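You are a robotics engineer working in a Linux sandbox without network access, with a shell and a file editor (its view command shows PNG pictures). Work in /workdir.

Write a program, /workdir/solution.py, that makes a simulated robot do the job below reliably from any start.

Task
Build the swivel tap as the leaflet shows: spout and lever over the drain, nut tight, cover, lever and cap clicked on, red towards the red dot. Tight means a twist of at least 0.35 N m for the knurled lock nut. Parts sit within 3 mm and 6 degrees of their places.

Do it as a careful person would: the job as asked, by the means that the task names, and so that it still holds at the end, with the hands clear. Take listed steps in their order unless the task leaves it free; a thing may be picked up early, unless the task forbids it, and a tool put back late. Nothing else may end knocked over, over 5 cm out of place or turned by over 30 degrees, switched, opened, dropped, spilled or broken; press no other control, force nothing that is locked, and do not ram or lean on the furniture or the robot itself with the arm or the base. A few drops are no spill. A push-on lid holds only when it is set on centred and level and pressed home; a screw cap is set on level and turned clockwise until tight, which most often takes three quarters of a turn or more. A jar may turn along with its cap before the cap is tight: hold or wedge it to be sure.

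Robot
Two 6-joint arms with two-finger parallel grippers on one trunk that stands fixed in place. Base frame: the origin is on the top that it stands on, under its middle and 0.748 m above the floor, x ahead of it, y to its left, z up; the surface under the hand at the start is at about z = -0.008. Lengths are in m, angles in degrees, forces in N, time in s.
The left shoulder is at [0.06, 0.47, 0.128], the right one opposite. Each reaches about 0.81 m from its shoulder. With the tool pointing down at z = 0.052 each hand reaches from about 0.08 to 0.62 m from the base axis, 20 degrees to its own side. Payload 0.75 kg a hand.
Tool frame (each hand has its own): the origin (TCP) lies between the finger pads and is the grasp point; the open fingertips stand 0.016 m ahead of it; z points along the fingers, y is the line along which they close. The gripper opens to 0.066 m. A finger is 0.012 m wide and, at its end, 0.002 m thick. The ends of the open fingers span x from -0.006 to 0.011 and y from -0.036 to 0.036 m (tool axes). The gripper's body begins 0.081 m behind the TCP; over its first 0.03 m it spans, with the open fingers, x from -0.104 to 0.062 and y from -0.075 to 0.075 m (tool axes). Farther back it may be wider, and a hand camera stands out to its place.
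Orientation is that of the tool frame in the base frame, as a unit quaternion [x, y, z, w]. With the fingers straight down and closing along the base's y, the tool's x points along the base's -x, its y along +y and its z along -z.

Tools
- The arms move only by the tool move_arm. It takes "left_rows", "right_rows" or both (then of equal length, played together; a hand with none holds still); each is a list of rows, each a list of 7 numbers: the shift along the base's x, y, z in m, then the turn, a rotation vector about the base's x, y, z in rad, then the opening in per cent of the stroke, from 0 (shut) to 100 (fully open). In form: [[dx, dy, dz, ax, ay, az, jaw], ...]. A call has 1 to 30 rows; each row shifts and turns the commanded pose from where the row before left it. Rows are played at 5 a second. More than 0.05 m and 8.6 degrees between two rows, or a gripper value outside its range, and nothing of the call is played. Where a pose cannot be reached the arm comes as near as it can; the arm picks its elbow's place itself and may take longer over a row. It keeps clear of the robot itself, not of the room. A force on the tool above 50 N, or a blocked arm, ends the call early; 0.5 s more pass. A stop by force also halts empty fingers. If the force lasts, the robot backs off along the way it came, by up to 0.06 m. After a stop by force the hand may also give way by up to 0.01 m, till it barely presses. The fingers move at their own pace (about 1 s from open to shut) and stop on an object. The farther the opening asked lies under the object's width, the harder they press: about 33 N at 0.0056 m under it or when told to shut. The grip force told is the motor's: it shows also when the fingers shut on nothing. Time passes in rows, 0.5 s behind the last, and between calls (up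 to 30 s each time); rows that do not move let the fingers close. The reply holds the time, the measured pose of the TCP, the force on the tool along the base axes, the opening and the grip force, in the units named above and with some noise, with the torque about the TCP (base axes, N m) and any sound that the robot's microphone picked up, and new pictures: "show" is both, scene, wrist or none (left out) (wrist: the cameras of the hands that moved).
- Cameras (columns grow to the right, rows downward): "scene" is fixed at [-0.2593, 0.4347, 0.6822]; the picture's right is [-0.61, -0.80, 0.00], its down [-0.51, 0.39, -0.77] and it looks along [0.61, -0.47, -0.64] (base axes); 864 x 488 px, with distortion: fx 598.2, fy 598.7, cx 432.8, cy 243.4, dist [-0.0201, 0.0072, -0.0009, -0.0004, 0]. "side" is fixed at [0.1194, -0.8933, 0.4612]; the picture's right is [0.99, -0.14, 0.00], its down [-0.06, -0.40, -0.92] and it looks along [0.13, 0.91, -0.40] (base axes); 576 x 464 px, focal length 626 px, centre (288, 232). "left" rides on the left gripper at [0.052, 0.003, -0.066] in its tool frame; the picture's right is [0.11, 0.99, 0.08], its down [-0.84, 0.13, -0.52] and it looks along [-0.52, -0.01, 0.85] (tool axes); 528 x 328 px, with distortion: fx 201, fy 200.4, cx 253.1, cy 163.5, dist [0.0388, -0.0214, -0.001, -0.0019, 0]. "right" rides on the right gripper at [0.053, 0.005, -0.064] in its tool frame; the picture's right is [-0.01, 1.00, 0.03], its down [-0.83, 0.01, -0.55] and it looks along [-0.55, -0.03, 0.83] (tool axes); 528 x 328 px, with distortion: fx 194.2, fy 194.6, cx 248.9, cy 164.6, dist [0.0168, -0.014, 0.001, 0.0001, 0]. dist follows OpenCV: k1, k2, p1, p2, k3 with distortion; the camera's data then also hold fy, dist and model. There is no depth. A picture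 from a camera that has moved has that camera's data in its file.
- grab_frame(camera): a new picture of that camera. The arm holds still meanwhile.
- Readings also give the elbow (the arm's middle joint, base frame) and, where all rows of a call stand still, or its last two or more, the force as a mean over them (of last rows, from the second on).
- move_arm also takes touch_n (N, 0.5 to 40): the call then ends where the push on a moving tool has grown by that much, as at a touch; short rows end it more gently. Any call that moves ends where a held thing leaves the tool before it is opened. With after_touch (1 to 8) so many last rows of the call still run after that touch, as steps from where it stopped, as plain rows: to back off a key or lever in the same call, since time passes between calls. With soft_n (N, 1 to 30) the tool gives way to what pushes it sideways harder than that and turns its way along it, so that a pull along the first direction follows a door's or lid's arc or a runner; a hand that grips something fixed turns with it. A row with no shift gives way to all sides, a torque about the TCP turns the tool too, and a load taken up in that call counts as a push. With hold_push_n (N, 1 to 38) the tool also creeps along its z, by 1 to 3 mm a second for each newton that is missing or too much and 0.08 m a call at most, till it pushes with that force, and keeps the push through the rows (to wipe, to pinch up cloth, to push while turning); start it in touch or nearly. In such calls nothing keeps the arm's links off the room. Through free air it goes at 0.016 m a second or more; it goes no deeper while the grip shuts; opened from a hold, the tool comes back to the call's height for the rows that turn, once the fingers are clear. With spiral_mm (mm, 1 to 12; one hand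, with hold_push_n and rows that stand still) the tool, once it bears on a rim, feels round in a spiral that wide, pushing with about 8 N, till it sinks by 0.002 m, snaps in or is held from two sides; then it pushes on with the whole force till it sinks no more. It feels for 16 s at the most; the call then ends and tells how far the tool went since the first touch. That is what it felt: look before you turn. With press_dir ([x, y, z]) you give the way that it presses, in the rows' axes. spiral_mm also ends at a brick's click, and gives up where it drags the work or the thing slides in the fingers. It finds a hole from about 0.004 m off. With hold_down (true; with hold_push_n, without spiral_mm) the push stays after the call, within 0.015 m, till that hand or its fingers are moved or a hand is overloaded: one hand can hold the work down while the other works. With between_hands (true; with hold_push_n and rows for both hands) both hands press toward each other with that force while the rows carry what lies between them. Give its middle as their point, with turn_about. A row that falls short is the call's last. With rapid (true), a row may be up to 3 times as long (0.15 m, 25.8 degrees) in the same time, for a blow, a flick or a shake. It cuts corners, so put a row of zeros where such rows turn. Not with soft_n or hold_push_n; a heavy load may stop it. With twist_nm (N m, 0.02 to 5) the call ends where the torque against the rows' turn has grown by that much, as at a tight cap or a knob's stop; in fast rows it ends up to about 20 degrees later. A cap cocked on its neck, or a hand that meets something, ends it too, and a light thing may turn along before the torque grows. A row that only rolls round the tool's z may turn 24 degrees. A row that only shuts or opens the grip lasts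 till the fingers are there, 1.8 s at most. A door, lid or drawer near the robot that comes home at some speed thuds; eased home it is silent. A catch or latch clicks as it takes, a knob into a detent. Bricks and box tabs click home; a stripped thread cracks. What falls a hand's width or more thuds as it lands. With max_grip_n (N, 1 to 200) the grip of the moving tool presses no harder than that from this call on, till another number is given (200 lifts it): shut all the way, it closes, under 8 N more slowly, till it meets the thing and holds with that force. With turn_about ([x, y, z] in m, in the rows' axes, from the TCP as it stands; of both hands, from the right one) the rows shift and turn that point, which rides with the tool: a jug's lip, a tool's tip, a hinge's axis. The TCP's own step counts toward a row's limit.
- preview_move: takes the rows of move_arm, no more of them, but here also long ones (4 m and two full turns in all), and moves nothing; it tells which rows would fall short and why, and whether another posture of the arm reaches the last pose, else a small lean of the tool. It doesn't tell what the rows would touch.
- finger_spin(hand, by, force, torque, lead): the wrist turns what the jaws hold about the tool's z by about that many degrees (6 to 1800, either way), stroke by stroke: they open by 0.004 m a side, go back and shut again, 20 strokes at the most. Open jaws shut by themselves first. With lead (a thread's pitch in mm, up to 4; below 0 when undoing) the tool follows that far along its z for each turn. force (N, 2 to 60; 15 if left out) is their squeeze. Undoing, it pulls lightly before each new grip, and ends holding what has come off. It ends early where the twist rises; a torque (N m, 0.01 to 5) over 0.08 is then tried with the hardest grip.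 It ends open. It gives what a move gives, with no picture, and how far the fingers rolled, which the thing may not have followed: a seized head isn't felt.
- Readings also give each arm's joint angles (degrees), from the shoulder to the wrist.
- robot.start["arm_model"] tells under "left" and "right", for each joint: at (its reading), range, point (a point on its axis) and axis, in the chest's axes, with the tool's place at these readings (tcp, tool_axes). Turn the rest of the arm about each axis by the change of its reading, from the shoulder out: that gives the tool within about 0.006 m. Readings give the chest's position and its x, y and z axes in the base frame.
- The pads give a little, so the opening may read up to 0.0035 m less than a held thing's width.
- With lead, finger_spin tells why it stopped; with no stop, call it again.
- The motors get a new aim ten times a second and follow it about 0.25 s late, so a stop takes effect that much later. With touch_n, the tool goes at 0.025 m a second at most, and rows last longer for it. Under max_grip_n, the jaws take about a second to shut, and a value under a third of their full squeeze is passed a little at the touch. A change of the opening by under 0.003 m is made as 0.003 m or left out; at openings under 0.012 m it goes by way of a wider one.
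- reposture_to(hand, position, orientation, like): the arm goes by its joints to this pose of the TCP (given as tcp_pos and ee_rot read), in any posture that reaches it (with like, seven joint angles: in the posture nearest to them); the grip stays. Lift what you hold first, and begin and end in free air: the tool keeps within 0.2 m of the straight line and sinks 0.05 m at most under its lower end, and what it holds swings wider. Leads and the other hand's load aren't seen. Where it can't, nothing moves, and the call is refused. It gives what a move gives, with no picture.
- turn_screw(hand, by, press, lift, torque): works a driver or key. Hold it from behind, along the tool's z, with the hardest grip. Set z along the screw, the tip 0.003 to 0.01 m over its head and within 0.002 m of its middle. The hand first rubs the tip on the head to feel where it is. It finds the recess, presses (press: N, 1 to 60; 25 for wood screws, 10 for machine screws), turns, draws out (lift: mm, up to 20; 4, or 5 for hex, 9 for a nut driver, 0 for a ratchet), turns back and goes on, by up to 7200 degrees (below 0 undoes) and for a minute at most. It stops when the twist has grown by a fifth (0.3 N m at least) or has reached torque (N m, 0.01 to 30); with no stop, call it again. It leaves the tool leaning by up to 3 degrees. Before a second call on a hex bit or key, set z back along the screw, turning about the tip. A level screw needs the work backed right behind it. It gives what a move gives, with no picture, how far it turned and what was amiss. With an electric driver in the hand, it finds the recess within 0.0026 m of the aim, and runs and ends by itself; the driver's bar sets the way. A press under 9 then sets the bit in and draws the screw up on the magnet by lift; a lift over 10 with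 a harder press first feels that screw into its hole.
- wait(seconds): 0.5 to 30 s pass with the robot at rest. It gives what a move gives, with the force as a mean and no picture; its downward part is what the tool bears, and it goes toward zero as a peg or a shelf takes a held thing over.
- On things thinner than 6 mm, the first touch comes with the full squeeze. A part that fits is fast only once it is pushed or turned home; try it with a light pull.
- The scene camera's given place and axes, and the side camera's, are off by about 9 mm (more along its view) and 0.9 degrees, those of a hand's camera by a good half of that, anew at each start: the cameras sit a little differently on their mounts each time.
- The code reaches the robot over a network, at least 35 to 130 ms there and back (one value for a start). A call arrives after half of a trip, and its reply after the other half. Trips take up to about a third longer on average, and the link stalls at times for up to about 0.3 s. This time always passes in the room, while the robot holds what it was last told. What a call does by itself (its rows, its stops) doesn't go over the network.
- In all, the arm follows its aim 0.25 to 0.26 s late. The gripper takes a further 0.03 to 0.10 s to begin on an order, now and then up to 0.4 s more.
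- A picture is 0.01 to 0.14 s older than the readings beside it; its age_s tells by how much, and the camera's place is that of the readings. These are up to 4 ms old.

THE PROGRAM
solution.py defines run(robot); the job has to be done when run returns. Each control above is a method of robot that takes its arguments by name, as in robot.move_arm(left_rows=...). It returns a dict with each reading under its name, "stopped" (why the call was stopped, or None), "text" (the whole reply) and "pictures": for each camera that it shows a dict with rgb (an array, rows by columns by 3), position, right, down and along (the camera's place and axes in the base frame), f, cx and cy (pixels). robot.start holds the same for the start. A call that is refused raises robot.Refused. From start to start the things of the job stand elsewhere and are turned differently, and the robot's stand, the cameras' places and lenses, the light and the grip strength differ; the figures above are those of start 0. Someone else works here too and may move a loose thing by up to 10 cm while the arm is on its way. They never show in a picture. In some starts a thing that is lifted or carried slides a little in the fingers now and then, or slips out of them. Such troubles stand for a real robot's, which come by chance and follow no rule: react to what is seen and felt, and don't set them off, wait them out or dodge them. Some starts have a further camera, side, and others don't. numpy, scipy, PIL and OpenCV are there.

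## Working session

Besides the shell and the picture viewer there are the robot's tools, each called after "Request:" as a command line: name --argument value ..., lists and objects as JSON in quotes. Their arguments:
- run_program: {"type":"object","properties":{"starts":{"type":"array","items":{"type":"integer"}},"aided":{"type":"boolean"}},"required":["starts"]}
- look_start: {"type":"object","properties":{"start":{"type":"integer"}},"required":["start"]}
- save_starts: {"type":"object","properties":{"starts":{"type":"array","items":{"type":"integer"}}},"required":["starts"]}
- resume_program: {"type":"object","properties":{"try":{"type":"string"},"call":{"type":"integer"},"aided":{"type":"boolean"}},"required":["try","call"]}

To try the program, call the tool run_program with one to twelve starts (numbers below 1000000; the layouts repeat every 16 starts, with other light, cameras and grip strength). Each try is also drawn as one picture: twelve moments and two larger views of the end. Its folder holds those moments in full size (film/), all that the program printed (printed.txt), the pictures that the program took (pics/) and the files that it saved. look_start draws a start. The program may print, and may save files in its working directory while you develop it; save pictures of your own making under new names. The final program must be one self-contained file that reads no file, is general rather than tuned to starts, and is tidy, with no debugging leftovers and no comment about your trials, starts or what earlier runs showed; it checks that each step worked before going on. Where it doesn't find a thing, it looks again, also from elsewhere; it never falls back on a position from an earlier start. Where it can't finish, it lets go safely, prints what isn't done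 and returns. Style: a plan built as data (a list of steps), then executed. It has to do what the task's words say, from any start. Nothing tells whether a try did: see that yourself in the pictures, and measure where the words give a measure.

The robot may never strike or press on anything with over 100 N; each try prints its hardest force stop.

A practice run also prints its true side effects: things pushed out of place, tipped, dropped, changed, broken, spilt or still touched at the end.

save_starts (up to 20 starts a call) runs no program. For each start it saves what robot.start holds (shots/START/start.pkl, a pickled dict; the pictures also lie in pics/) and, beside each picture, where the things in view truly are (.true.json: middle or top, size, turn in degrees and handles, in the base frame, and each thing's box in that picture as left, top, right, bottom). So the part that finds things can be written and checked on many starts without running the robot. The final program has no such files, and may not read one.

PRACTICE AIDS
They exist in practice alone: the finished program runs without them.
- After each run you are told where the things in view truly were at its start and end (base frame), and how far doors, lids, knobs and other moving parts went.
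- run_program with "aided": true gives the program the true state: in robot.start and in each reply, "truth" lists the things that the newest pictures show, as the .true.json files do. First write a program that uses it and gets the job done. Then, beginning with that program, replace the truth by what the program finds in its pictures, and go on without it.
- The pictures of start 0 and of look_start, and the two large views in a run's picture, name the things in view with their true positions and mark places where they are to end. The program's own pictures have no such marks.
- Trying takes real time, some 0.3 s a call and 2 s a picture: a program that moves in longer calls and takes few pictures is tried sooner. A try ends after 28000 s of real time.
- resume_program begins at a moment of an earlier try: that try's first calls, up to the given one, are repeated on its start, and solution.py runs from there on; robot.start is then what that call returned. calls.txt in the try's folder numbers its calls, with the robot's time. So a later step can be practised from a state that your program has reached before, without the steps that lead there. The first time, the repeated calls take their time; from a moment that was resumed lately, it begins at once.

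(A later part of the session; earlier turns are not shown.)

```bash
cd /workdir && cat src/30_vision.py
```

```text
# ---------------------------------------------------------------- pictures

class View:
    """A picture with its lens, the camera's pose and a mask of the pixels free of fingers."""

    def __init__(self, picture):
        self.rgb = np.asarray(picture["rgb"])[..., :3].astype(np.float32)
        self.focal = np.array([picture["f"], picture.get("fy", picture["f"])])
        self.centre = np.array([picture["cx"], picture["cy"]])
        self.distortion = np.array(picture.get("dist", np.zeros(5)), float)
        axes = np.array([picture["right"], picture["down"], picture["along"]]).T
        self.pose = frame(picture["position"], turn(turn_of(axes)))
        self.mask = np.zeros(self.rgb.shape[:2], np.uint8)
        self.mask[3:-3, 3:-3] = 1
        self.arm = self.joints = self.width = None

    @property
    def eye(self):
        return self.pose[:3, 3]

    def project(self, points):
        """Pixels of base-frame points; what lies far out of view lands far off the picture."""
        local = to_local(self.pose, points)
        depth = np.maximum(local[..., 2], 0.1 * length(local) + 1e-9)
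        x, y = local[..., 0] / depth, local[..., 1] / depth
        k1, k2, p1, p2, k3 = self.distortion
        square = np.minimum(x * x + y * y, 3.0)
        gain = 1 + square * (k1 + square * (k2 + square * k3))
        bent = np.stack([x * gain + 2 * p1 * x * y + p2 * (square + 2 * x * x),
                         y * gain + p1 * (square + 2 * y * y) + 2 * p2 * x * y], -1)
        return bent * self.focal + self.centre

    def shows(self, pixels):
        rows, columns = self.mask.shape
        index = np.round(pixels).astype(int)
        return self.mask[index[..., 1].clip(0, rows - 1), index[..., 0].clip(0, columns - 1)] > 0

    def sample(self, pixels, image=None, method=cv2.INTER_LINEAR):
        """Values of the picture, or of an image of its size, at a table of pixels."""
        image = self.rgb if image is None else image
        return cv2.remap(image, pixels.astype(np.float32), None, method,
                         borderMode=cv2.BORDER_REPLICATE)

    def colours(self, points):
        return self.sample(self.project(points)[None])[0]

    def mask_fingers(self, tool):
        for outline in finger_outlines(self.width):
            polygon = np.round(self.project(to_world(tool, outline))).astype(np.int32)
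            cv2.fillPoly(self.mask, [polygon], 0)
            cv2.polylines(self.mask, [polygon], True, 0, 5)

    def outline(self, thing, others=()):
        """Points, pixels and picture normals of the edges of thing that should show here."""
        points, tangents = thing.edges(self.eye, others)
        pixels = self.project(points)
        along = self.project(points + tangents * 0.1 * MM) - pixels
        normals = along[:, ::-1] * [1, -1] / (length(along)[:, None] + 1e-12)
        shown = self.shows(pixels)
        return points[shown], pixels[shown], normals[shown]

    def nearest_edges(self, pixels, normals, reach):
        """Offset along each normal to the likeliest colour edge, and that edge's contrast."""
        offsets = np.arange(-reach - 1.5, reach + 1.6, 0.5)
        across = pixels[:, None] + normals[:, None] * offsets[:, None]
        along = (normals[:, ::-1] * [-1, 1])[:, None]
        profile = sum(self.sample(across + side * along, method=cv2.INTER_CUBIC)
                      for side in (-1, 0, 1)) / 3
        slope = length(profile[:, 4:] + profile[:, 3:-1] - profile[:, 1:-3] - profile[:, :-4]) / 3
        before, here, after, offsets = slope[:, :-2], slope[:, 1:-1], slope[:, 2:], offsets[3:-3]
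        merit = here * (here >= before) * (here >= after) * np.exp(-(offsets / reach) ** 2)
        best = np.arange(len(pixels)), merit.argmax(1)
        bend = np.minimum(before[best] - 2 * here[best] + after[best], -1e-6)
        fine = (0.25 * (before[best] - after[best]) / bend).clip(-0.5, 0.5)
        return offsets[best[1]] + fine, here[best] * (merit[best] > 0)


@dataclass
class Fit:
    """A thing fitted to pictures. The covariance is that of a step in the pivot's frame."""
    thing: Thing
    covariance: np.ndarray
    matched: int
    shown: int

    @property
    def share(self):
        return self.matched / max(self.shown, 1)


def fit_edges(views, thing, freedom, reaches=(4, 2.5, 1.5), others=(), pivot=None):
    """Moves thing until its edges lie on those of the pictures.

    freedom is the expected size of the step, axis by axis, in the frame of the pivot.
    """
    pivot = thing.pose if pivot is None else pivot
    relative = inverse(pivot) @ thing.pose
    prior = np.diag(np.maximum(freedom, 1e-7) ** -2.0)
    step, information, matched, shown = np.zeros(6), prior, 0, 0
    for reach in reaches:
        slopes, misses, shown = [np.zeros((0, 6))], [np.zeros(0)], 0
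        for view in views:
            points, pixels, normals = view.outline(thing, others)
            if not len(points):
                continue
            shown += len(points)
            offsets, contrast = view.nearest_edges(pixels, normals, reach)
            moved = view.project(points[:, None] + 1e-5 * pivot[:3, :3].T) - pixels[:, None]
            pull = (moved * normals[:, None]).sum(2) / 1e-5
            lever = to_local(pivot, points) - step[:3]
            slopes.append(np.hstack([pull, np.cross(lever, pull)])[contrast > 4])
            misses.append(offsets[contrast > 4])
        slopes, misses = np.vstack(slopes), np.concatenate(misses)
        change = np.zeros(6)
        for softness in reach * np.array([1, 0.6, 0.4, 0.25, 0.25]):
            weights = 1 / (softness ** 2 + (misses - slopes @ change) ** 2)
            information = slopes.T * weights @ slopes + prior
            change = np.linalg.solve(information, slopes.T * weights @ misses - prior @ step)
        step = step + change
        thing = thing.at(pivot @ step_pose(step) @ relative)
        matched = int((np.abs(misses - slopes @ change) < 0.7).sum())
    return Fit(thing, np.linalg.inv(information), matched, shown)


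def edge_field(rgb, blur=1.0):
    """For each pixel the direction of its edge, as a doubled angle, weighted by its clearness."""
    smooth = cv2.GaussianBlur(rgb, (0, 0), 0.8)
    gx, gy = cv2.Sobel(smooth, -1, 1, 0) / 8, cv2.Sobel(smooth, -1, 0, 1) / 8
    xx, yy, xy = (gx * gx).sum(2), (gy * gy).sum(2), (gx * gy).sum(2)
    field = np.dstack([xx - yy, 2 * xy]) / (xx + yy + 40)[..., None]
    return cv2.GaussianBlur(field, (0, 0), blur)


def doubled(normals):
    x, y = normals[..., 0], normals[..., 1]
    return np.stack([x * x - y * y, 2 * x * y], -1)


def fit_mount(views, mount):
    """The camera's pose in the tool frame, from where the fingers show in its pictures."""
    fingers = Thing(finger_shape(views[0].width), inverse(mount), MM)
    copies = []
    for view in views:
        copy = View.__new__(View)
        vars(copy).update(vars(view), pose=np.eye(4), mask=np.pad(view.mask[3:-3, 3:-3] | 1, 3))
        copies.append(copy)
    first = copies[0]
    light = cv2.GaussianBlur(np.mean([np.log(v.rgb.max(2) + 20) for v in views], 0), (0, 0), 1.5)
    edges = fingers.shape.edges[0][::3]
    points = fingers.world(edges[:, :3])
    pixels = first.project(points)
    along = first.project(fingers.world(edges[:, :3] + 0.1 * edges[:, 3:])) - pixels
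    normals = along[:, ::-1] * [1, -1] / length(along)[:, None]
    middles = np.outer(np.sign(edges[:, 1]), [0, views[0].width / 2 / MM + 6, 0]) + [4, 0, -10]
    normals *= np.sign(((pixels - first.project(fingers.world(middles))) * normals).sum(1))[:, None]
    shifts = lattice(*[np.arange(-21, 21.1, 1.5) * MM] * 3)
    pixels = first.project(points + shifts[:, None])
    contrast = (first.sample(pixels + 3 * normals, light)
                - first.sample(pixels - 3 * normals, light))
    best = (np.tanh(2 * contrast) * first.shows(pixels)).sum(1).argmax()
    return fit_edges(copies, fingers.at(frame(shifts[best]) @ fingers.pose), spread(5, 0.5),
                     (6, 4, 2.5, 1.5), pivot=np.eye(4))


class Chart:
    """A level grid on which pictures are laid out as seen from above."""

    def __init__(self, low, high, pitch):
        self.low, self.pitch = np.array(low, float), pitch
        axes = [np.arange(a, b, pitch) for a, b in zip(low, high)]
        self.places = np.stack(np.meshgrid(*axes), -1)

    def points(self, height):
        return np.dstack([self.places, np.full(self.places.shape[:2], height)])

    def lay_out(self, view, height):
        pixels = view.project(self.points(height))
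        return view.sample(pixels), view.shows(pixels)

    def peaks(self, score, count, apart):
        """The best cells of score, as (value, place), no two of them near each other."""
        score, found = score.copy(), []
        for _ in range(count):
            cell = np.unravel_index(score.argmax(), score.shape)
            found.append((score[cell], self.places[cell]))
            score[length(self.places - self.places[cell]) < apart] = -np.inf
        return found


def spot_strength(image, radius):
    """How far a disc of that radius stands out from its ground on every side."""
    inner = cv2.GaussianBlur(image, (0, 0), radius / 2.5)
    size = int(1.9 * radius)
    ring = cv2.circle(np.zeros((2 * size + 1,) * 2, np.uint8), (size, size), size, 1)
    return inner - cv2.dilate(inner, ring) * 0.5 - cv2.filter2D(inner, -1, ring / ring.sum()) * 0.5


def find_plate(view, unit=MM):
    """Looks for the two dots and the drain; gives the plate's fit and the red dot's side."""
    chart = Chart((0.0, -0.4), (0.65, 0.45), 2 * MM)
    rgb, shown = chart.lay_out(view, 0.0)
    red, green, blue = np.log(rgb + 10).transpose(2, 0, 1)
    reds = chart.peaks(spot_strength(red - green, 4.5) * shown, 5, 20 * MM)
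    blues = chart.peaks(spot_strength(blue - red, 4.5) * shown, 5, 20 * MM)
    drains = chart.peaks(spot_strength(-green, 8) * shown, 12, 30 * MM)
    best = None
    for (_, one), (_, other), (_, drain) in itertools.product(reds, blues, drains):
        ahead, across = (one + other) / 2 - drain, one - other
        if not (0.07 < length(ahead) < 0.13 and 0.075 < length(across) < 0.125
                and abs(ahead @ across) < 0.2 * length(ahead) * length(across)):
            continue
        side = np.sign(ahead[0] * across[1] - ahead[1] * across[0])
        axes = about_z(np.arctan2(ahead[1], ahead[0]))
        plate = Thing(PLATE, frame(np.r_[drain, 0] - axes @ DRAIN * unit, axes), unit)
        marks = np.array([DOT * [1, side, 1], DOT * [1, -side, 1], DRAIN])
        seen = view.project(np.c_[[one, other, drain], np.zeros(3)])

        def misses(step):
            pixels = view.project(plate.at(plate.pose @ step_pose(step)).world(marks))
            return np.r_[(pixels - seen).ravel(), step / spread(50, (3, 3, 10))]

        plate = plate.at(plate.pose @ step_pose(least_squares(misses, np.zeros(6)).x))
        fit = fit_edges([view], plate, spread(20, 4), (7, 5, 4, 2.5, 1.5))
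        if fit.share > 0.6 and fit.matched > 120 and (not best or fit.matched > best[0].matched):
            best = fit, side
    return best
```

```bash
cd /workdir && cat src/40_arm.py src/50_calib.py
```

```text
# ---------------------------------------------------------------- arms

UPPER_ARM, ELBOW_SET = np.hypot(0.3, 0.06), np.arctan2(0.06, 0.3)
FOREARM, HAND = 0.3, 0.1998
JOINT_LOW = np.array([-170, -95, 30, -100, 12, -171]) * DEG
JOINT_HIGH = np.array([170, 67, 165, 100, 123, 171]) * DEG
FRICTION = np.array([0.33, 0.6, 0.38, 0.18, 0.1, 0.36]) * DEG  # how far a joint trails its aim
STICKING = np.array([0.24, 0.55, 0.22, 0.08, 0.03, 0.26]) * DEG  # the same for a small nudge
STIFFNESS = np.array([43.0, 265.0, 227.0, 78.0, 37.0, 10.0])  # N m a radian
STROKE = 0.066


class Blocked(Trouble):
    """A move ended early."""


def sag(joints):
    """How far gravity draws the joints from their aim."""
    upper, fore = np.sin(joints[1] + ELBOW_SET), np.sin(joints[1] + joints[2])
    return np.array([0, 1.1 * upper + 0.56 * fore, 0.5 * fore, 0, 0, 0]) * DEG


class Arm:
    """One arm. Joints are as its motors read them; tool poses are corrected by the calibration."""

    def __init__(self, robot, name):
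        self.robot, self.name = robot, name
        start = robot.start
        self.shoulder = np.add(start["arm_model"][name]["point"][1], start["chest position"])
        self.offsets, self.shift = np.zeros(6), np.zeros(3)
        self.lead = np.zeros(6)  # how far the aim is ahead of each joint, within its friction
        self.jaw = 100.0
        self.load = None  # what it holds, with its pose in the tool frame
        self.take_in(start)
        self.told_mount = inverse(self.chain(self.joints)) @ View(start["pictures"][name]).pose
        self.mount = self.told_mount

    def chain(self, joints):
        waist = about_z(joints[0])
        upper = waist @ about_y(joints[1] + ELBOW_SET)
        fore = waist @ about_y(joints[1] + joints[2])
        hand = fore @ about_z(joints[3]) @ about_y(joints[4]) @ about_z(joints[5])
        reach = upper[:, 2] * UPPER_ARM + fore[:, 2] * FOREARM + hand[:, 2] * HAND
        return frame(self.shoulder + reach, hand)

    def unchain(self, pose):
        wrist = pose[:3, 3] - pose[:3, 2] * HAND - self.shoulder
        cosine = (wrist @ wrist - UPPER_ARM ** 2 - FOREARM ** 2) / (2 * UPPER_ARM * FOREARM)
        bend = np.arccos(np.clip(cosine, -1, 1))
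        waist = np.arctan2(wrist[1], wrist[0])
        upper = (np.arctan2(length(wrist[:2]), wrist[2])
                 - np.arctan2(FOREARM * np.sin(bend), UPPER_ARM + FOREARM * np.cos(bend)))
        hand = (about_z(waist) @ about_y(upper + bend)).T @ pose[:3, :3]
        return np.array([waist, upper - ELBOW_SET, bend + ELBOW_SET,
                         np.arctan2(hand[1, 2], hand[0, 2]), np.arccos(np.clip(hand[2, 2], -1, 1)),
                         np.arctan2(hand[2, 1], -hand[2, 0])])

    def tool_at(self, joints):
        return frame(self.shift) @ self.chain(joints + self.offsets)

    def joints_for(self, tool):
        joints = self.unchain(frame(-self.shift) @ tool) - self.offsets
        return np.r_[joints[:5], wrap(joints[5])]

    def room(self, tool):
        """How far the joints stay from their limits at that pose; below zero it is out of reach."""
        joints = self.joints_for(tool)
        return min((joints - JOINT_LOW).min(), (JOINT_HIGH - joints).min())

    @property
    def tool(self):
        return self.tool_at(self.joints)

    @property
    def held(self):
        return self.load.at(self.tool @ self.load.pose)

    def skin(self):
        """Points on the hand and on what it holds, in the tool frame."""
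        loads = [self.load.world(self.load.shape.skin())] if self.load else []
        return np.vstack([hand_skin(self.width), *loads])

    def jacobian(self, point):
        """The motion of a pose that rides with the tool, for a turn of each joint."""
        here = self.tool @ point
        return np.stack([gap(here, self.tool_at(self.joints + nudge) @ point) / 1e-5
                         for nudge in 1e-5 * np.eye(6)], 1)

    def take_in(self, reply):
        def reading(key):
            return np.array(reply[f"{self.name}_{key}"], float)

        axes = Rotation.from_quat(reading("ee_rot")).as_matrix()
        self.joints = self.unchain(frame(reading("tcp_pos"), axes))
        self.width, self.squeeze = float(reading("width")), float(reading("finger_force"))
        self.force, self.torque = reading("wrist_force"), reading("wrist_torque")
        self.said = reply["text"]
        return reply

    def view_of(self, picture):
        view = View(picture)
        view.arm, view.width = self, self.width
        view.joints = self.joints = self.unchain(view.pose @ inverse(self.told_mount))
        self.correct(view)
        return view

    def correct(self, view):
        """Gives a view of this hand the pose and mask that the present calibration implies."""
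        tool = self.tool_at(view.joints)
        view.pose = tool @ self.mount
        view.mask[3:-3, 3:-3] = 1
        view.mask_fingers(tool)

    def look(self):
        return self.view_of(self.robot.grab_frame(camera=self.name)["pictures"][self.name])

    def send(self, steps, **options):
        """Plays six-vector steps as rows."""
        rows = [[*map(float, step), float(self.jaw)] for step in steps]
        for first in range(0, len(rows), 30):
            chunk = {f"{self.name}_rows": rows[first:first + 30]}
            reply = self.take_in(self.robot.move_arm(**chunk, **options))
            if reply["stopped"]:
                self.lead = np.zeros(6)
                raise Blocked(reply["stopped"])
            if "robot's body" in reply["text"]:
                raise Blocked(f"the {self.name} arm would meet the robot itself")

    def aim_through(self, aims, **options):
        """Leads the motors' aim through these joint values, from where it is now."""
        poses = [self.chain(aim - sag(aim)) for aim in [self.joints + self.lead, *aims]]
        self.send([gap(a, b) for a, b in zip(poses, poses[1:])], **options)
        self.lead = aims[-1] - self.joints

    def follow(self, path, **options):
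        """Follows joint values with the aim leading by the friction, then lets the joints rest."""
        aims, lead, last = [], self.lead.clip(-FRICTION, FRICTION), self.joints
        for joints in path:
            lead = np.where(np.abs(joints - last) > 1e-5, np.sign(joints - last) * FRICTION, lead)
            aims.append(joints + lead)
            last = joints
        self.aim_through(aims + [aims[-1]] * 2 + [last], **options)
        self.lead = (0.3 * self.lead).clip(-FRICTION, FRICTION)

    def straight(self, start, goal, pace):
        """Joint values along a straight line of the tool, pace metres apart."""
        step = gap(start, goal)
        count = int(max(length(step[:3]) / pace, length(step[3:]) / (5 * DEG))) + 1
        poses = [between(start, goal, (row + 1) / count) for row in range(count)]
        if min(map(self.room, poses)) < min(self.room(start), 0) - 3 * DEG:
            raise Trouble(f"the {self.name} arm cannot reach {np.round(goal[:3, 3], 3)}")
        return [self.joints_for(pose) for pose in poses]

    def sweep(self, start, goal, pace):
        """Joint values along a straight line of the joints."""
        way = length(self.tool_at(goal)[:3, 3] - self.tool_at(start)[:3, 3])
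        change = np.abs(goal - start)
        swing = change[[0, 3, 5]].sum() + abs((goal - start)[[1, 2, 4]].sum())
        count = int(max(way / pace, swing / (6 * DEG), change[:3].max() / (3.5 * DEG))) + 1
        return list(np.linspace(start, goal, count + 1)[1:])

    def move(self, goal, pace=15 * MM, **options):
        self.follow(self.straight(self.tool, goal, pace), **options)

    def settle(self, goal, tolerance, point=np.eye(4), tries=8):
        """Nudges the joints until a pose that rides with the tool is at goal."""
        wanted = self.joints_for(goal @ inverse(point))
        for _ in range(tries):
            if np.abs(gap(self.tool @ point, goal) / tolerance).max() < 1:
                break
            miss = wanted - self.joints
            self.aim_through([wanted + STICKING * np.tanh(miss / (0.08 * DEG))] * 2 + [wanted])
            self.lead = (0.5 * self.lead).clip(-FRICTION, FRICTION)

    def wrist_nudge(self, shift, point):
        """The small turn of the wrist's joints that shifts a pose sideways, as seen from above."""
        nudge = np.zeros(6)
        nudge[3:5] = np.linalg.lstsq(self.jacobian(point)[:2, 3:5], shift[:2], rcond=0.2)[0]
        return nudge

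    def bear(self, goal, point, push=0.0, aside=np.zeros(2), peck=False):
        """Aims a pose that rides with the tool at goal, or aside of it, and pushes straight down.

        To peck is to lift off first, so that nothing rubs while the hand shifts.
        """
        jacobian = self.jacobian(point)
        wanted = self.joints_for(goal @ inverse(point))
        course = wanted - self.joints_for(raised(goal, 4 * MM) @ inverse(point))
        course[[0, 5]] = (wanted - self.joints)[[0, 5]]
        aim = wanted + STICKING * np.tanh(course / (0.1 * DEG)) + self.wrist_nudge(aside, point)
        start, aims = self.joints + self.lead, []
        if peck:
            start = aim.copy()
            start[1] = self.joints[1] - 1.3 * FRICTION[1]
            start[1] += (1 * MM - jacobian[2, 2:] @ (wanted - self.joints)[2:]) / jacobian[2, 1]
            aims = [(self.joints + self.lead + start) / 2, start, start]
        aim = aim - push * jacobian[2] / STIFFNESS
        self.aim_through(aims + list(np.linspace(start, aim, 6 if peck else 4)[1:]))

    def ease(self):
        """Takes the push off."""
        self.aim_through(np.linspace(self.joints + self.lead, self.joints, 4)[1:])
        self.lead = self.lead.clip(-FRICTION, FRICTION)

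    def set_jaw(self, width, **options):
        self.jaw = float(np.clip(100 * width / STROKE, 0, 100))
        self.send(np.zeros((2, 6)), **options)


# ---------------------------------------------------------------- calibration

OFFSET_SPREAD = np.array([1.5, 1.0, 1.5, 4.0, 4.0, 4.0]) * DEG


def whitener(covariance):
    return np.linalg.inv(np.linalg.cholesky(covariance))


def carried_over(covariance, pose):
    """The covariance of a step taken in the frame of pose, as one taken in the outer frame."""
    axes = pose[:3, :3]
    change = np.block([[axes, np.cross(pose[:3, 3], axes.T).T], [np.zeros((3, 3)), axes]])
    return change @ covariance @ change.T


class Calibration:
    """The plate's pose and size, joint offsets and camera mounts that explain all sightings."""

    def __init__(self, arms, plate):
        self.arms, self.plate = arms, plate
        self.sightings = []
        self.mounts = {}

    def add_fingers(self, arm, views):
        fit = fit_mount(views, arm.told_mount)
        if fit.share > 0.5:
            arm.mount = inverse(fit.thing.pose)
            covariance = 4 * len(views) * fit.covariance + np.diag(spread(0.15, 0.1) ** 2)
        else:
            arm.mount, covariance = arm.told_mount, np.diag(spread(6, 0.6) ** 2)
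        self.mounts[arm] = arm.mount, whitener(covariance)

    def add_plate(self, view, fit):
        seen = inverse(view.pose) @ fit.thing.pose
        play = carried_over(np.diag(spread(0.3, 0.1) ** 2), inverse(seen))
        self.sightings.append((view.arm, view.joints, seen[:3, 3] / fit.thing.unit, seen[:3, :3],
                               whitener(4 * fit.covariance + play)))

    def solve(self):
        def adopt(values):
            self.plate = Thing(PLATE, frame(values[:3], about_z(values[3])), values[4] * MM)
            for arm, own in zip(self.arms, values[5:].reshape(-1, 15)):
                arm.offsets, arm.shift = own[:6].copy(), own[6:9].copy()
                arm.mount = self.mounts[arm][0] @ step_pose(own[9:])

        def misses(values):
            adopt(values)
            terms = [[(values[4] - 1) / 0.08, values[2] / 0.02]]
            for arm, own in zip(self.arms, values[5:].reshape(-1, 15)):
                terms += [own[:6] / OFFSET_SPREAD, own[6:9] / (3 * MM), self.mounts[arm][1] @ own[9:]]
            for arm, joints, place, axes, weight in self.sightings:
                seen = arm.tool_at(joints) @ arm.mount @ frame(place * self.plate.unit, axes)
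                miss = weight @ pose_step(inverse(seen) @ self.plate.pose)
                terms.append(miss / (1 + miss @ miss / 25) ** 0.3)
            return np.concatenate(terms)

        start = [self.plate.position, [heading(self.plate.pose), self.plate.unit / MM]]
        for arm in self.arms:
            start += [arm.offsets, arm.shift, pose_step(inverse(self.mounts[arm][0]) @ arm.mount)]
        result = least_squares(misses, np.concatenate(start), x_scale=0.01, max_nfev=40)
        adopt(result.x)
        return result
```

```bash
cd /workdir && cat src/55_table.py src/60_cell.py src/70_grasps.py src/80_handling.py
```

```text
# ---------------------------------------------------------------- free space

POLE = Shape("pole", [], [Tube(58, 0, 85), Tube(30, 85, 500)])
ARM_FOOT = Shape("arm foot", [], [Block((-110, -105, -10), (105, 105, 15)), Tube(75, 0, 130)])


def table_pixels(view):
    """The pixels that have the hue and the brightness of the table top."""
    red, _, blue = np.log(cv2.GaussianBlur(view.rgb, (0, 0), 1.5) + 5).transpose(2, 0, 1)
    bluish = blue - red > np.percentile((blue - red)[view.mask > 0], 90) - 0.2
    return np.float32(bluish & (blue > np.median(blue[bluish & (view.mask > 0)]) - 0.5))


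class Table:
    """The table's level, where it is bare and where large things stand that are not parts."""

    def __init__(self, views, level, known):
        self.level = level
        self.chart = chart = Chart((-0.1, -0.75), (0.8, 0.75), 10 * MM)
        votes = voters = 0
        for view in views:
            pixels = view.project(chart.points(level))
            votes = votes + view.shows(pixels) * view.sample(pixels, table_pixels(view))
            voters = voters + view.shows(pixels)
        bare = votes > 0.35 * voters
        for thing, height in itertools.product(known, (5 * MM, 25 * MM)):
            bare |= thing.distance(chart.points(level + height)) < 30 * MM
        self.spots = chart.points(level)[distance_transform_edt(bare) * chart.pitch > 45 * MM]
        taken = binary_opening(~bare & (chart.places[..., 0] > 0.2), np.ones((4, 4)))
        self.room = (distance_transform_edt(~taken) - distance_transform_edt(taken)).T * chart.pitch

    def distance(self, points):
        """How far points are, seen from above, from the large things."""
        cells = np.moveaxis((points[..., :2] - self.chart.low) / self.chart.pitch, -1, 0)
        return map_coordinates(self.room, cells, order=1, mode="nearest")


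# ---------------------------------------------------------------- the work place

DOWN = np.diag([-1.0, 1.0, -1.0])
SURVEY = [(0.30, 0.45, -90), (0.38, 0.30, 0), (0.26, 0.30, 0), (0.16, 0.30, -90),
          (0.13, 0.20, 0), (0.24, 0.18, -90)]  # x, y and heading of the left hand
PLATE_VIEWS = [(0, 40, 0, 0.40), (0, 20, 25, 0.31), (-70, 20, 0, 0.28), (-140, 25, 0, 0.28),
               (0, 10, 0, 0.27), (140, 25, 0, 0.28), (70, 20, 0, 0.28), (0, 20, -25, 0.31)]


def hand_axes(arm, place, roll, outward=0.0, sideways=0.0):
    """Fingers down over place, rolled and leaning with respect to the line from the shoulder."""
    way = place[:2] - arm.shoulder[:2]
    bearing = about_z(np.arctan2(way[1], way[0]))
    return bearing @ turn([sideways, -outward, 0]) @ about_z(roll) @ DOWN


def viewpoint(arm, target, axes, distance):
    """The tool pose with these axes whose camera sees target past the fingertips."""
    sight = np.array([-0.2, 0.0, 0.98]) * distance
    return frame(target - axes @ (arm.mount[:3, 3] + sight), axes)


class Cell:
    """The arms and what is known of the things around them."""

    def __init__(self, robot):
        self.robot = robot
        self.arms = [Arm(robot, "left"), Arm(robot, "right")]
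        self.stand = [Thing(POLE, frame(), MM)]
        self.stand += [Thing(ARM_FOOT, frame(arm.shoulder * [1, 1, 0]), MM) for arm in self.arms]
        self.plate = self.table = None
        self.red_side = 1
        self.loose, self.built = [], []

    @property
    def things(self):
        return [self.plate, *self.built, *self.loose]

    def clearance(self, points, but=()):
        """For each set of points, the gap to the nearest known thing."""
        gaps = [thing.distance(points) for thing in self.things + self.stand if thing not in but]
        return np.min(gaps, 0).min(-1)

    def travel(self, arm, goal):
        """Takes the hand to goal: up as far as needed, across and down."""
        start, skin, best = arm.tool, arm.skin(), None
        for height in np.arange(0.04, 0.33, 0.035):
            ends = [raised(pose, max(height - pose[2, 3], 0)) for pose in (start, goal)]
            if best and min(map(arm.room, ends)) < -5 * DEG:
                continue
            first, last = map(arm.joints_for, ends)
            path = arm.sweep(first, last, 30 * MM)
            points = np.array([to_world(arm.tool_at(joints), skin) for joints in [first, *path]])
            gaps = np.minimum(self.clearance(points), points[..., 2].min(1) - self.table.level)
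            over = np.maximum(self.table.distance(points), points[..., 2] - 0.22).min(1)
            lack = max(min(22 * MM, 0.8 * gaps[0], 0.8 * gaps[-1]) - gaps.min(), 8 * MM - gaps.min(),
                       min(0, over[0], over[-1]) - 15 * MM - over.min())
            if not best or lack < best[0]:
                best = lack, ends, path
            if lack <= 0:
                break
        _, ends, path = best
        arm.follow(arm.straight(start, ends[0], 20 * MM) + path
                   + arm.straight(ends[1], goal, 20 * MM))

    def park(self, arm):
        goal = frame((0.27, np.sign(arm.shoulder[1]) * 0.46, 0.28), DOWN)
        if length(gap(arm.tool, goal)[:3]) < 30 * MM:
            return
        if self.table:
            self.travel(arm, goal)
        else:
            arm.follow(arm.sweep(arm.joints, arm.joints_for(goal), 30 * MM))

    def make_way_for(self, arm):
        for other in self.arms:
            if other is not arm:
                self.park(other)

    def fixed_views(self):
        names = [name for name in ("scene", "side") if name in self.robot.start["pictures"]]
        return [View(self.robot.grab_frame(camera=name)["pictures"][name]) for name in names]

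    def survey(self):
        for arm in self.arms:
            self.park(arm)
        self.fixed = self.fixed_views()
        self.views = []
        self.calibration = calibration = Calibration(self.arms, None)
        for arm in self.arms:
            side, views = np.sign(arm.shoulder[1]), []
            for x, y, yaw in SURVEY:
                goal = frame((x, side * y, 0.26), about_z(side * yaw * DEG) @ DOWN)
                arm.follow(arm.sweep(arm.joints, arm.joints_for(goal), 30 * MM))
                views.append(arm.look())
            calibration.add_fingers(arm, views)
            for view in views:
                arm.correct(view)
            if calibration.plate is None:
                found = [f for f in map(find_plate, self.fixed + views) if f]
                calibration.plate = found[0][0].thing
            middle = calibration.plate.world([-50, 0, 0]) * [1, 1, 0]
            for roll, outward, sideways, distance in PLATE_VIEWS:
                for more in range(0, 40, 5):
                    axes = hand_axes(arm, middle, roll * DEG, (outward + more) * DEG, sideways * DEG)
                    goal = viewpoint(arm, middle, axes, distance)
                    goal[2, 3] = max(goal[2, 3], 0.19)
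                    if arm.room(goal) > 3 * DEG:
                        arm.follow(arm.sweep(arm.joints, arm.joints_for(goal), 30 * MM))
                        views.append(arm.look())
                        break
            self.park(arm)
            self.views += views
        for view in self.views:
            found = find_plate(view)
            if found:
                calibration.add_plate(view, found[0])
        self.result = calibration.solve()
        self.plate = calibration.plate
        for view in self.views:
            view.arm.correct(view)


# ---------------------------------------------------------------- choosing grasps

YAWS = np.arange(24) * 15 * DEG
PITCHES = np.arange(-4, 5) * 10 * DEG
PAD = np.array([3.0, 0.0, 16.0]) * MM  # the middle of the fingertips in the tool frame
RELAY_COST = 6.0


def hold_on(part, yaw, pitch):
    """The tool's pose in the frame of a part that it holds."""
    axes = about_z(yaw) @ about_y(pitch) @ DOWN
    height = part.shape.grip.tips * part.unit + 5 * MM * abs(np.sin(pitch))
    return frame(UP * height - axes @ PAD, axes)


def opening_for(part):
    return min(part.shape.grip.width * part.unit + 16 * MM, STROKE)


def grasp_costs(cell, arm, part, lift, but=()):
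    """For each yaw and pitch, how ill it suits to hold part where it is and lift higher."""
    tools = [part.pose @ hold_on(part, *grasp) for grasp in itertools.product(YAWS, PITCHES)]
    rooms = np.array([min(arm.room(tool), arm.room(raised(tool, lift))) for tool in tools])
    costs = np.full(len(tools), np.inf)
    within = np.flatnonzero(rooms > 2 * DEG)
    if len(within):
        skin = hand_skin(opening_for(part))
        points = np.array([to_world(tools[index], skin) for index in within])
        gaps = np.minimum(cell.clearance(points, but), cell.clearance(points + UP * lift, but))
        gaps = np.minimum(gaps, points[:, skin[:, 2] < -0.05, 2].min(1) - cell.table.level)
        for solid in part.shape.solids:
            if isinstance(solid, Block) and solid.low[0] < -50:
                gaps = np.minimum(gaps, solid.distance(part.local(points)).min(1) * part.unit)
        crowding = (20 * MM - cell.table.distance(points).min(1)).clip(0) / (15 * MM)
        costs[within] = np.where(gaps > 1 * MM, (8 * MM / gaps.clip(MM)) ** 2, np.inf) + crowding
        costs[within] += 6 * DEG / rooms[within]
    return costs.reshape(len(YAWS), -1) + (PITCHES / np.where(PITCHES > 0, 13 * DEG, 18 * DEG)) ** 2


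@dataclass
class Leg:
    """One carry by one arm: the hold at the pick, and the part's pose at the end."""
    cost: float
    arm: Arm
    hold: np.ndarray
    goal: np.ndarray


def best_leg(arm, part, goal, picking, placing):
    """The cheapest grasp by both tables. A round part may arrive turned in any way."""
    total = picking + (placing if part.shape.keyed else placing.min(0))
    row, column = np.unravel_index(total.argmin(), total.shape)
    if not part.shape.keyed:
        goal = goal @ frame(axes=about_z(YAWS[placing[:, column].argmin()] - YAWS[row]))
    return Leg(total[row, column], arm, hold_on(part, YAWS[row], PITCHES[column]), goal)


def relay_spots(cell, part):
    """A few bare places on the table that suit both arms."""
    spots = cell.table.spots
    gaps = np.minimum(cell.clearance(spots[:, None] + UP * 5 * MM, [part]), 0.09)
    merit = 2 * gaps - np.max([length(spots - arm.shoulder) for arm in cell.arms], 0)
    merit[gaps < 45 * MM] = -np.inf
    for _ in range(6):
        if np.isfinite(merit.max()):
            spot = spots[merit.argmax()]
            merit[length(spots - spot) < 45 * MM] = -np.inf
            yield spot


def next_leg(cell, part, seat, lift):
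    """The carry to the seat, or else to a place on the table from which the seat is reached.

    Gives the leg and whether it ends at the seat.
    """
    rise = part.shape.height * part.unit + 25 * MM
    picking = {arm: grasp_costs(cell, arm, part, rise, [part]) for arm in cell.arms}
    placing = {arm: grasp_costs(cell, arm, part.at(seat), lift, [part, *cell.built[-1:]])
               for arm in cell.arms}
    direct = min((best_leg(arm, part, seat, picking[arm], placing[arm]) for arm in cell.arms),
                 key=lambda leg: leg.cost)
    best, least = direct, direct.cost
    floor = sum(min(costs.min() for costs in end.values()) for end in (picking, placing))
    for spot in relay_spots(cell, part) if least > floor + RELAY_COST + 1 else ():
        there = {arm: grasp_costs(cell, arm, part.at(frame(spot)), rise, [part])
                 for arm in cell.arms}
        for index, yaw in enumerate(YAWS if part.shape.keyed else [0]):
            pose = frame(spot, about_z(yaw))
            skin = part.at(pose).world(part.shape.skin())
            if min(cell.clearance(skin, [part]), cell.table.distance(skin).min()) < 15 * MM:
                continue
            turned = {arm: np.roll(costs, -index, 0) for arm, costs in there.items()}
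            onward = min(best_leg(arm, part, seat, turned[arm], placing[arm]).cost
                         for arm in cell.arms)
            for arm in cell.arms:
                leg = best_leg(arm, part, pose, picking[arm], turned[arm])
                if leg.cost + onward + RELAY_COST < least:
                    best, least = leg, leg.cost + onward + RELAY_COST
    if not np.isfinite(least):
        raise Trouble(f"no arm can bring the {part.shape.name} from where it lies")
    return best, best is direct


# ---------------------------------------------------------------- handling

FLAT = spread((3, 3, 1.5), (0.2, 0.2, 4))  # the freedom of a part that stands on the table
IN_HAND = spread((2, 0.5, 1.5), (2, 4, 3))  # the freedom of a part between the fingers


def measure(cell, view, part):
    others = [thing for thing in cell.things if thing is not part]
    fit = fit_edges([view], part, FLAT, (8, 6, 4, 2.5, 1.5), others)
    trace("measure", part, fit)
    part.pose = frame(fit.thing.position, about_z(heading(fit.thing.pose)))


def pick(cell, part, leg):
    arm = leg.arm
    above = (part.shape.height - part.shape.grip.tips) * part.unit
    cell.make_way_for(arm)
    cell.travel(arm, raised(part.pose @ leg.hold, above + 30 * MM))
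    measure(cell, arm.look(), part)
    arm.jaw = 100 * opening_for(part) / STROKE
    arm.move(raised(part.pose @ leg.hold, above + 6 * MM))
    measure(cell, arm.look(), part)
    goal = part.pose @ leg.hold
    arm.settle(raised(goal, above + 6 * MM), spread((1, 1, 3), 1.5))
    arm.move(raised(goal, 1 * MM), 6 * MM)
    arm.settle(goal, spread((1, 1, 0.7), 1))
    trace("pick gap", gap(arm.tool, goal))
    arm.set_jaw(0, max_grip_n=part.shape.grip.force)
    trace("closed", arm)
    pose = inverse(arm.tool) @ part.pose
    pose[1, 3] = 0
    arm.load = part.at(pose)
    cell.loose.remove(part)
    arm.move(raised(arm.tool, 25 * MM), 8 * MM)
    check_load(cell, arm, arm.look())


def check_load(cell, arm, view):
    fit = fit_edges([view], arm.held, IN_HAND, (8, 6, 4, 2.5, 1.5), cell.things,
                    arm.tool @ frame(PAD * [1, 1, 0.7]))
    trace("load", arm.held, fit)
    arm.load.pose = inverse(arm.tool) @ fit.thing.pose


def sight_tap(cell, arm, view):
    """Corrects where the arm is thought to be by where its camera sees the top of the tap."""
    tap = Stack([cell.plate, *cell.built])
    top = max(thing.world(UP * thing.shape.height)[2] for thing in tap.members)
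    pivot = raised(tap.pose, top - tap.pose[2, 3])
    others = cell.loose + ([arm.held] if arm.load else [])
    fit = fit_edges([view], tap, spread(1.5, 0.4), (4, 2.5, 1.5), others, pivot)
    change = pivot[:3, 3] - (fit.thing.pose @ inverse(tap.pose) @ pivot)[:3, 3]
    trace("tap", (change / MM).round(1), fit.share, fit.shown, lean(fit.thing.pose) / DEG)
    if fit.share > 0.5 and fit.matched > 40:
        arm.shift = arm.shift + change
        arm.correct(view)


def lower(arm, seat, entry, least, most, twist=0.0):
    """Leads the held part down its axis until it bears. Gives its height over the seat."""
    def height():
        return (arm.held.position - seat[:3, 3])[2]

    push, stalls, step, trim, spot = 0.0, 0, 3.5 * MM, np.zeros(2), np.zeros(2)
    while True:
        before = height()
        near = before < 2 * MM
        if stalls:
            angle = stalls * 137.5 * DEG
            spot = 0.4 * MM * np.sqrt(stalls - 1) * np.array([np.cos(angle), np.sin(angle)])
        turned = frame(axes=about_z(twist * np.sin(stalls * 1.1) * min(stalls / 6, 1) * (not near)))
        arm.bear(raised(seat, before - step) @ turned, arm.load.pose, push, spot + trim,
                 stalls > 0 and not near)
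        gained = before - height()
        trim = 0.8 * trim + 0.5 * (gap(arm.held.pose, seat)[:2] + spot)
        trace("down", float(push), stalls, gap(arm.held.pose, seat), (-spot / MM).round(1), arm)
        stalls = stalls + 1 if gained < 0.35 * step else 0
        limit = least if height() < 2.5 * MM else most if height() < entry - 2.5 * MM else 1.0
        if stalls > 25 or stalls and push >= limit and height() < 2.5 * MM or height() < -15 * MM:
            break
        push = np.clip(push + 0.6 * (step - gained) / MM, 0, max(limit, push))
    arm.ease()
    return height()
```

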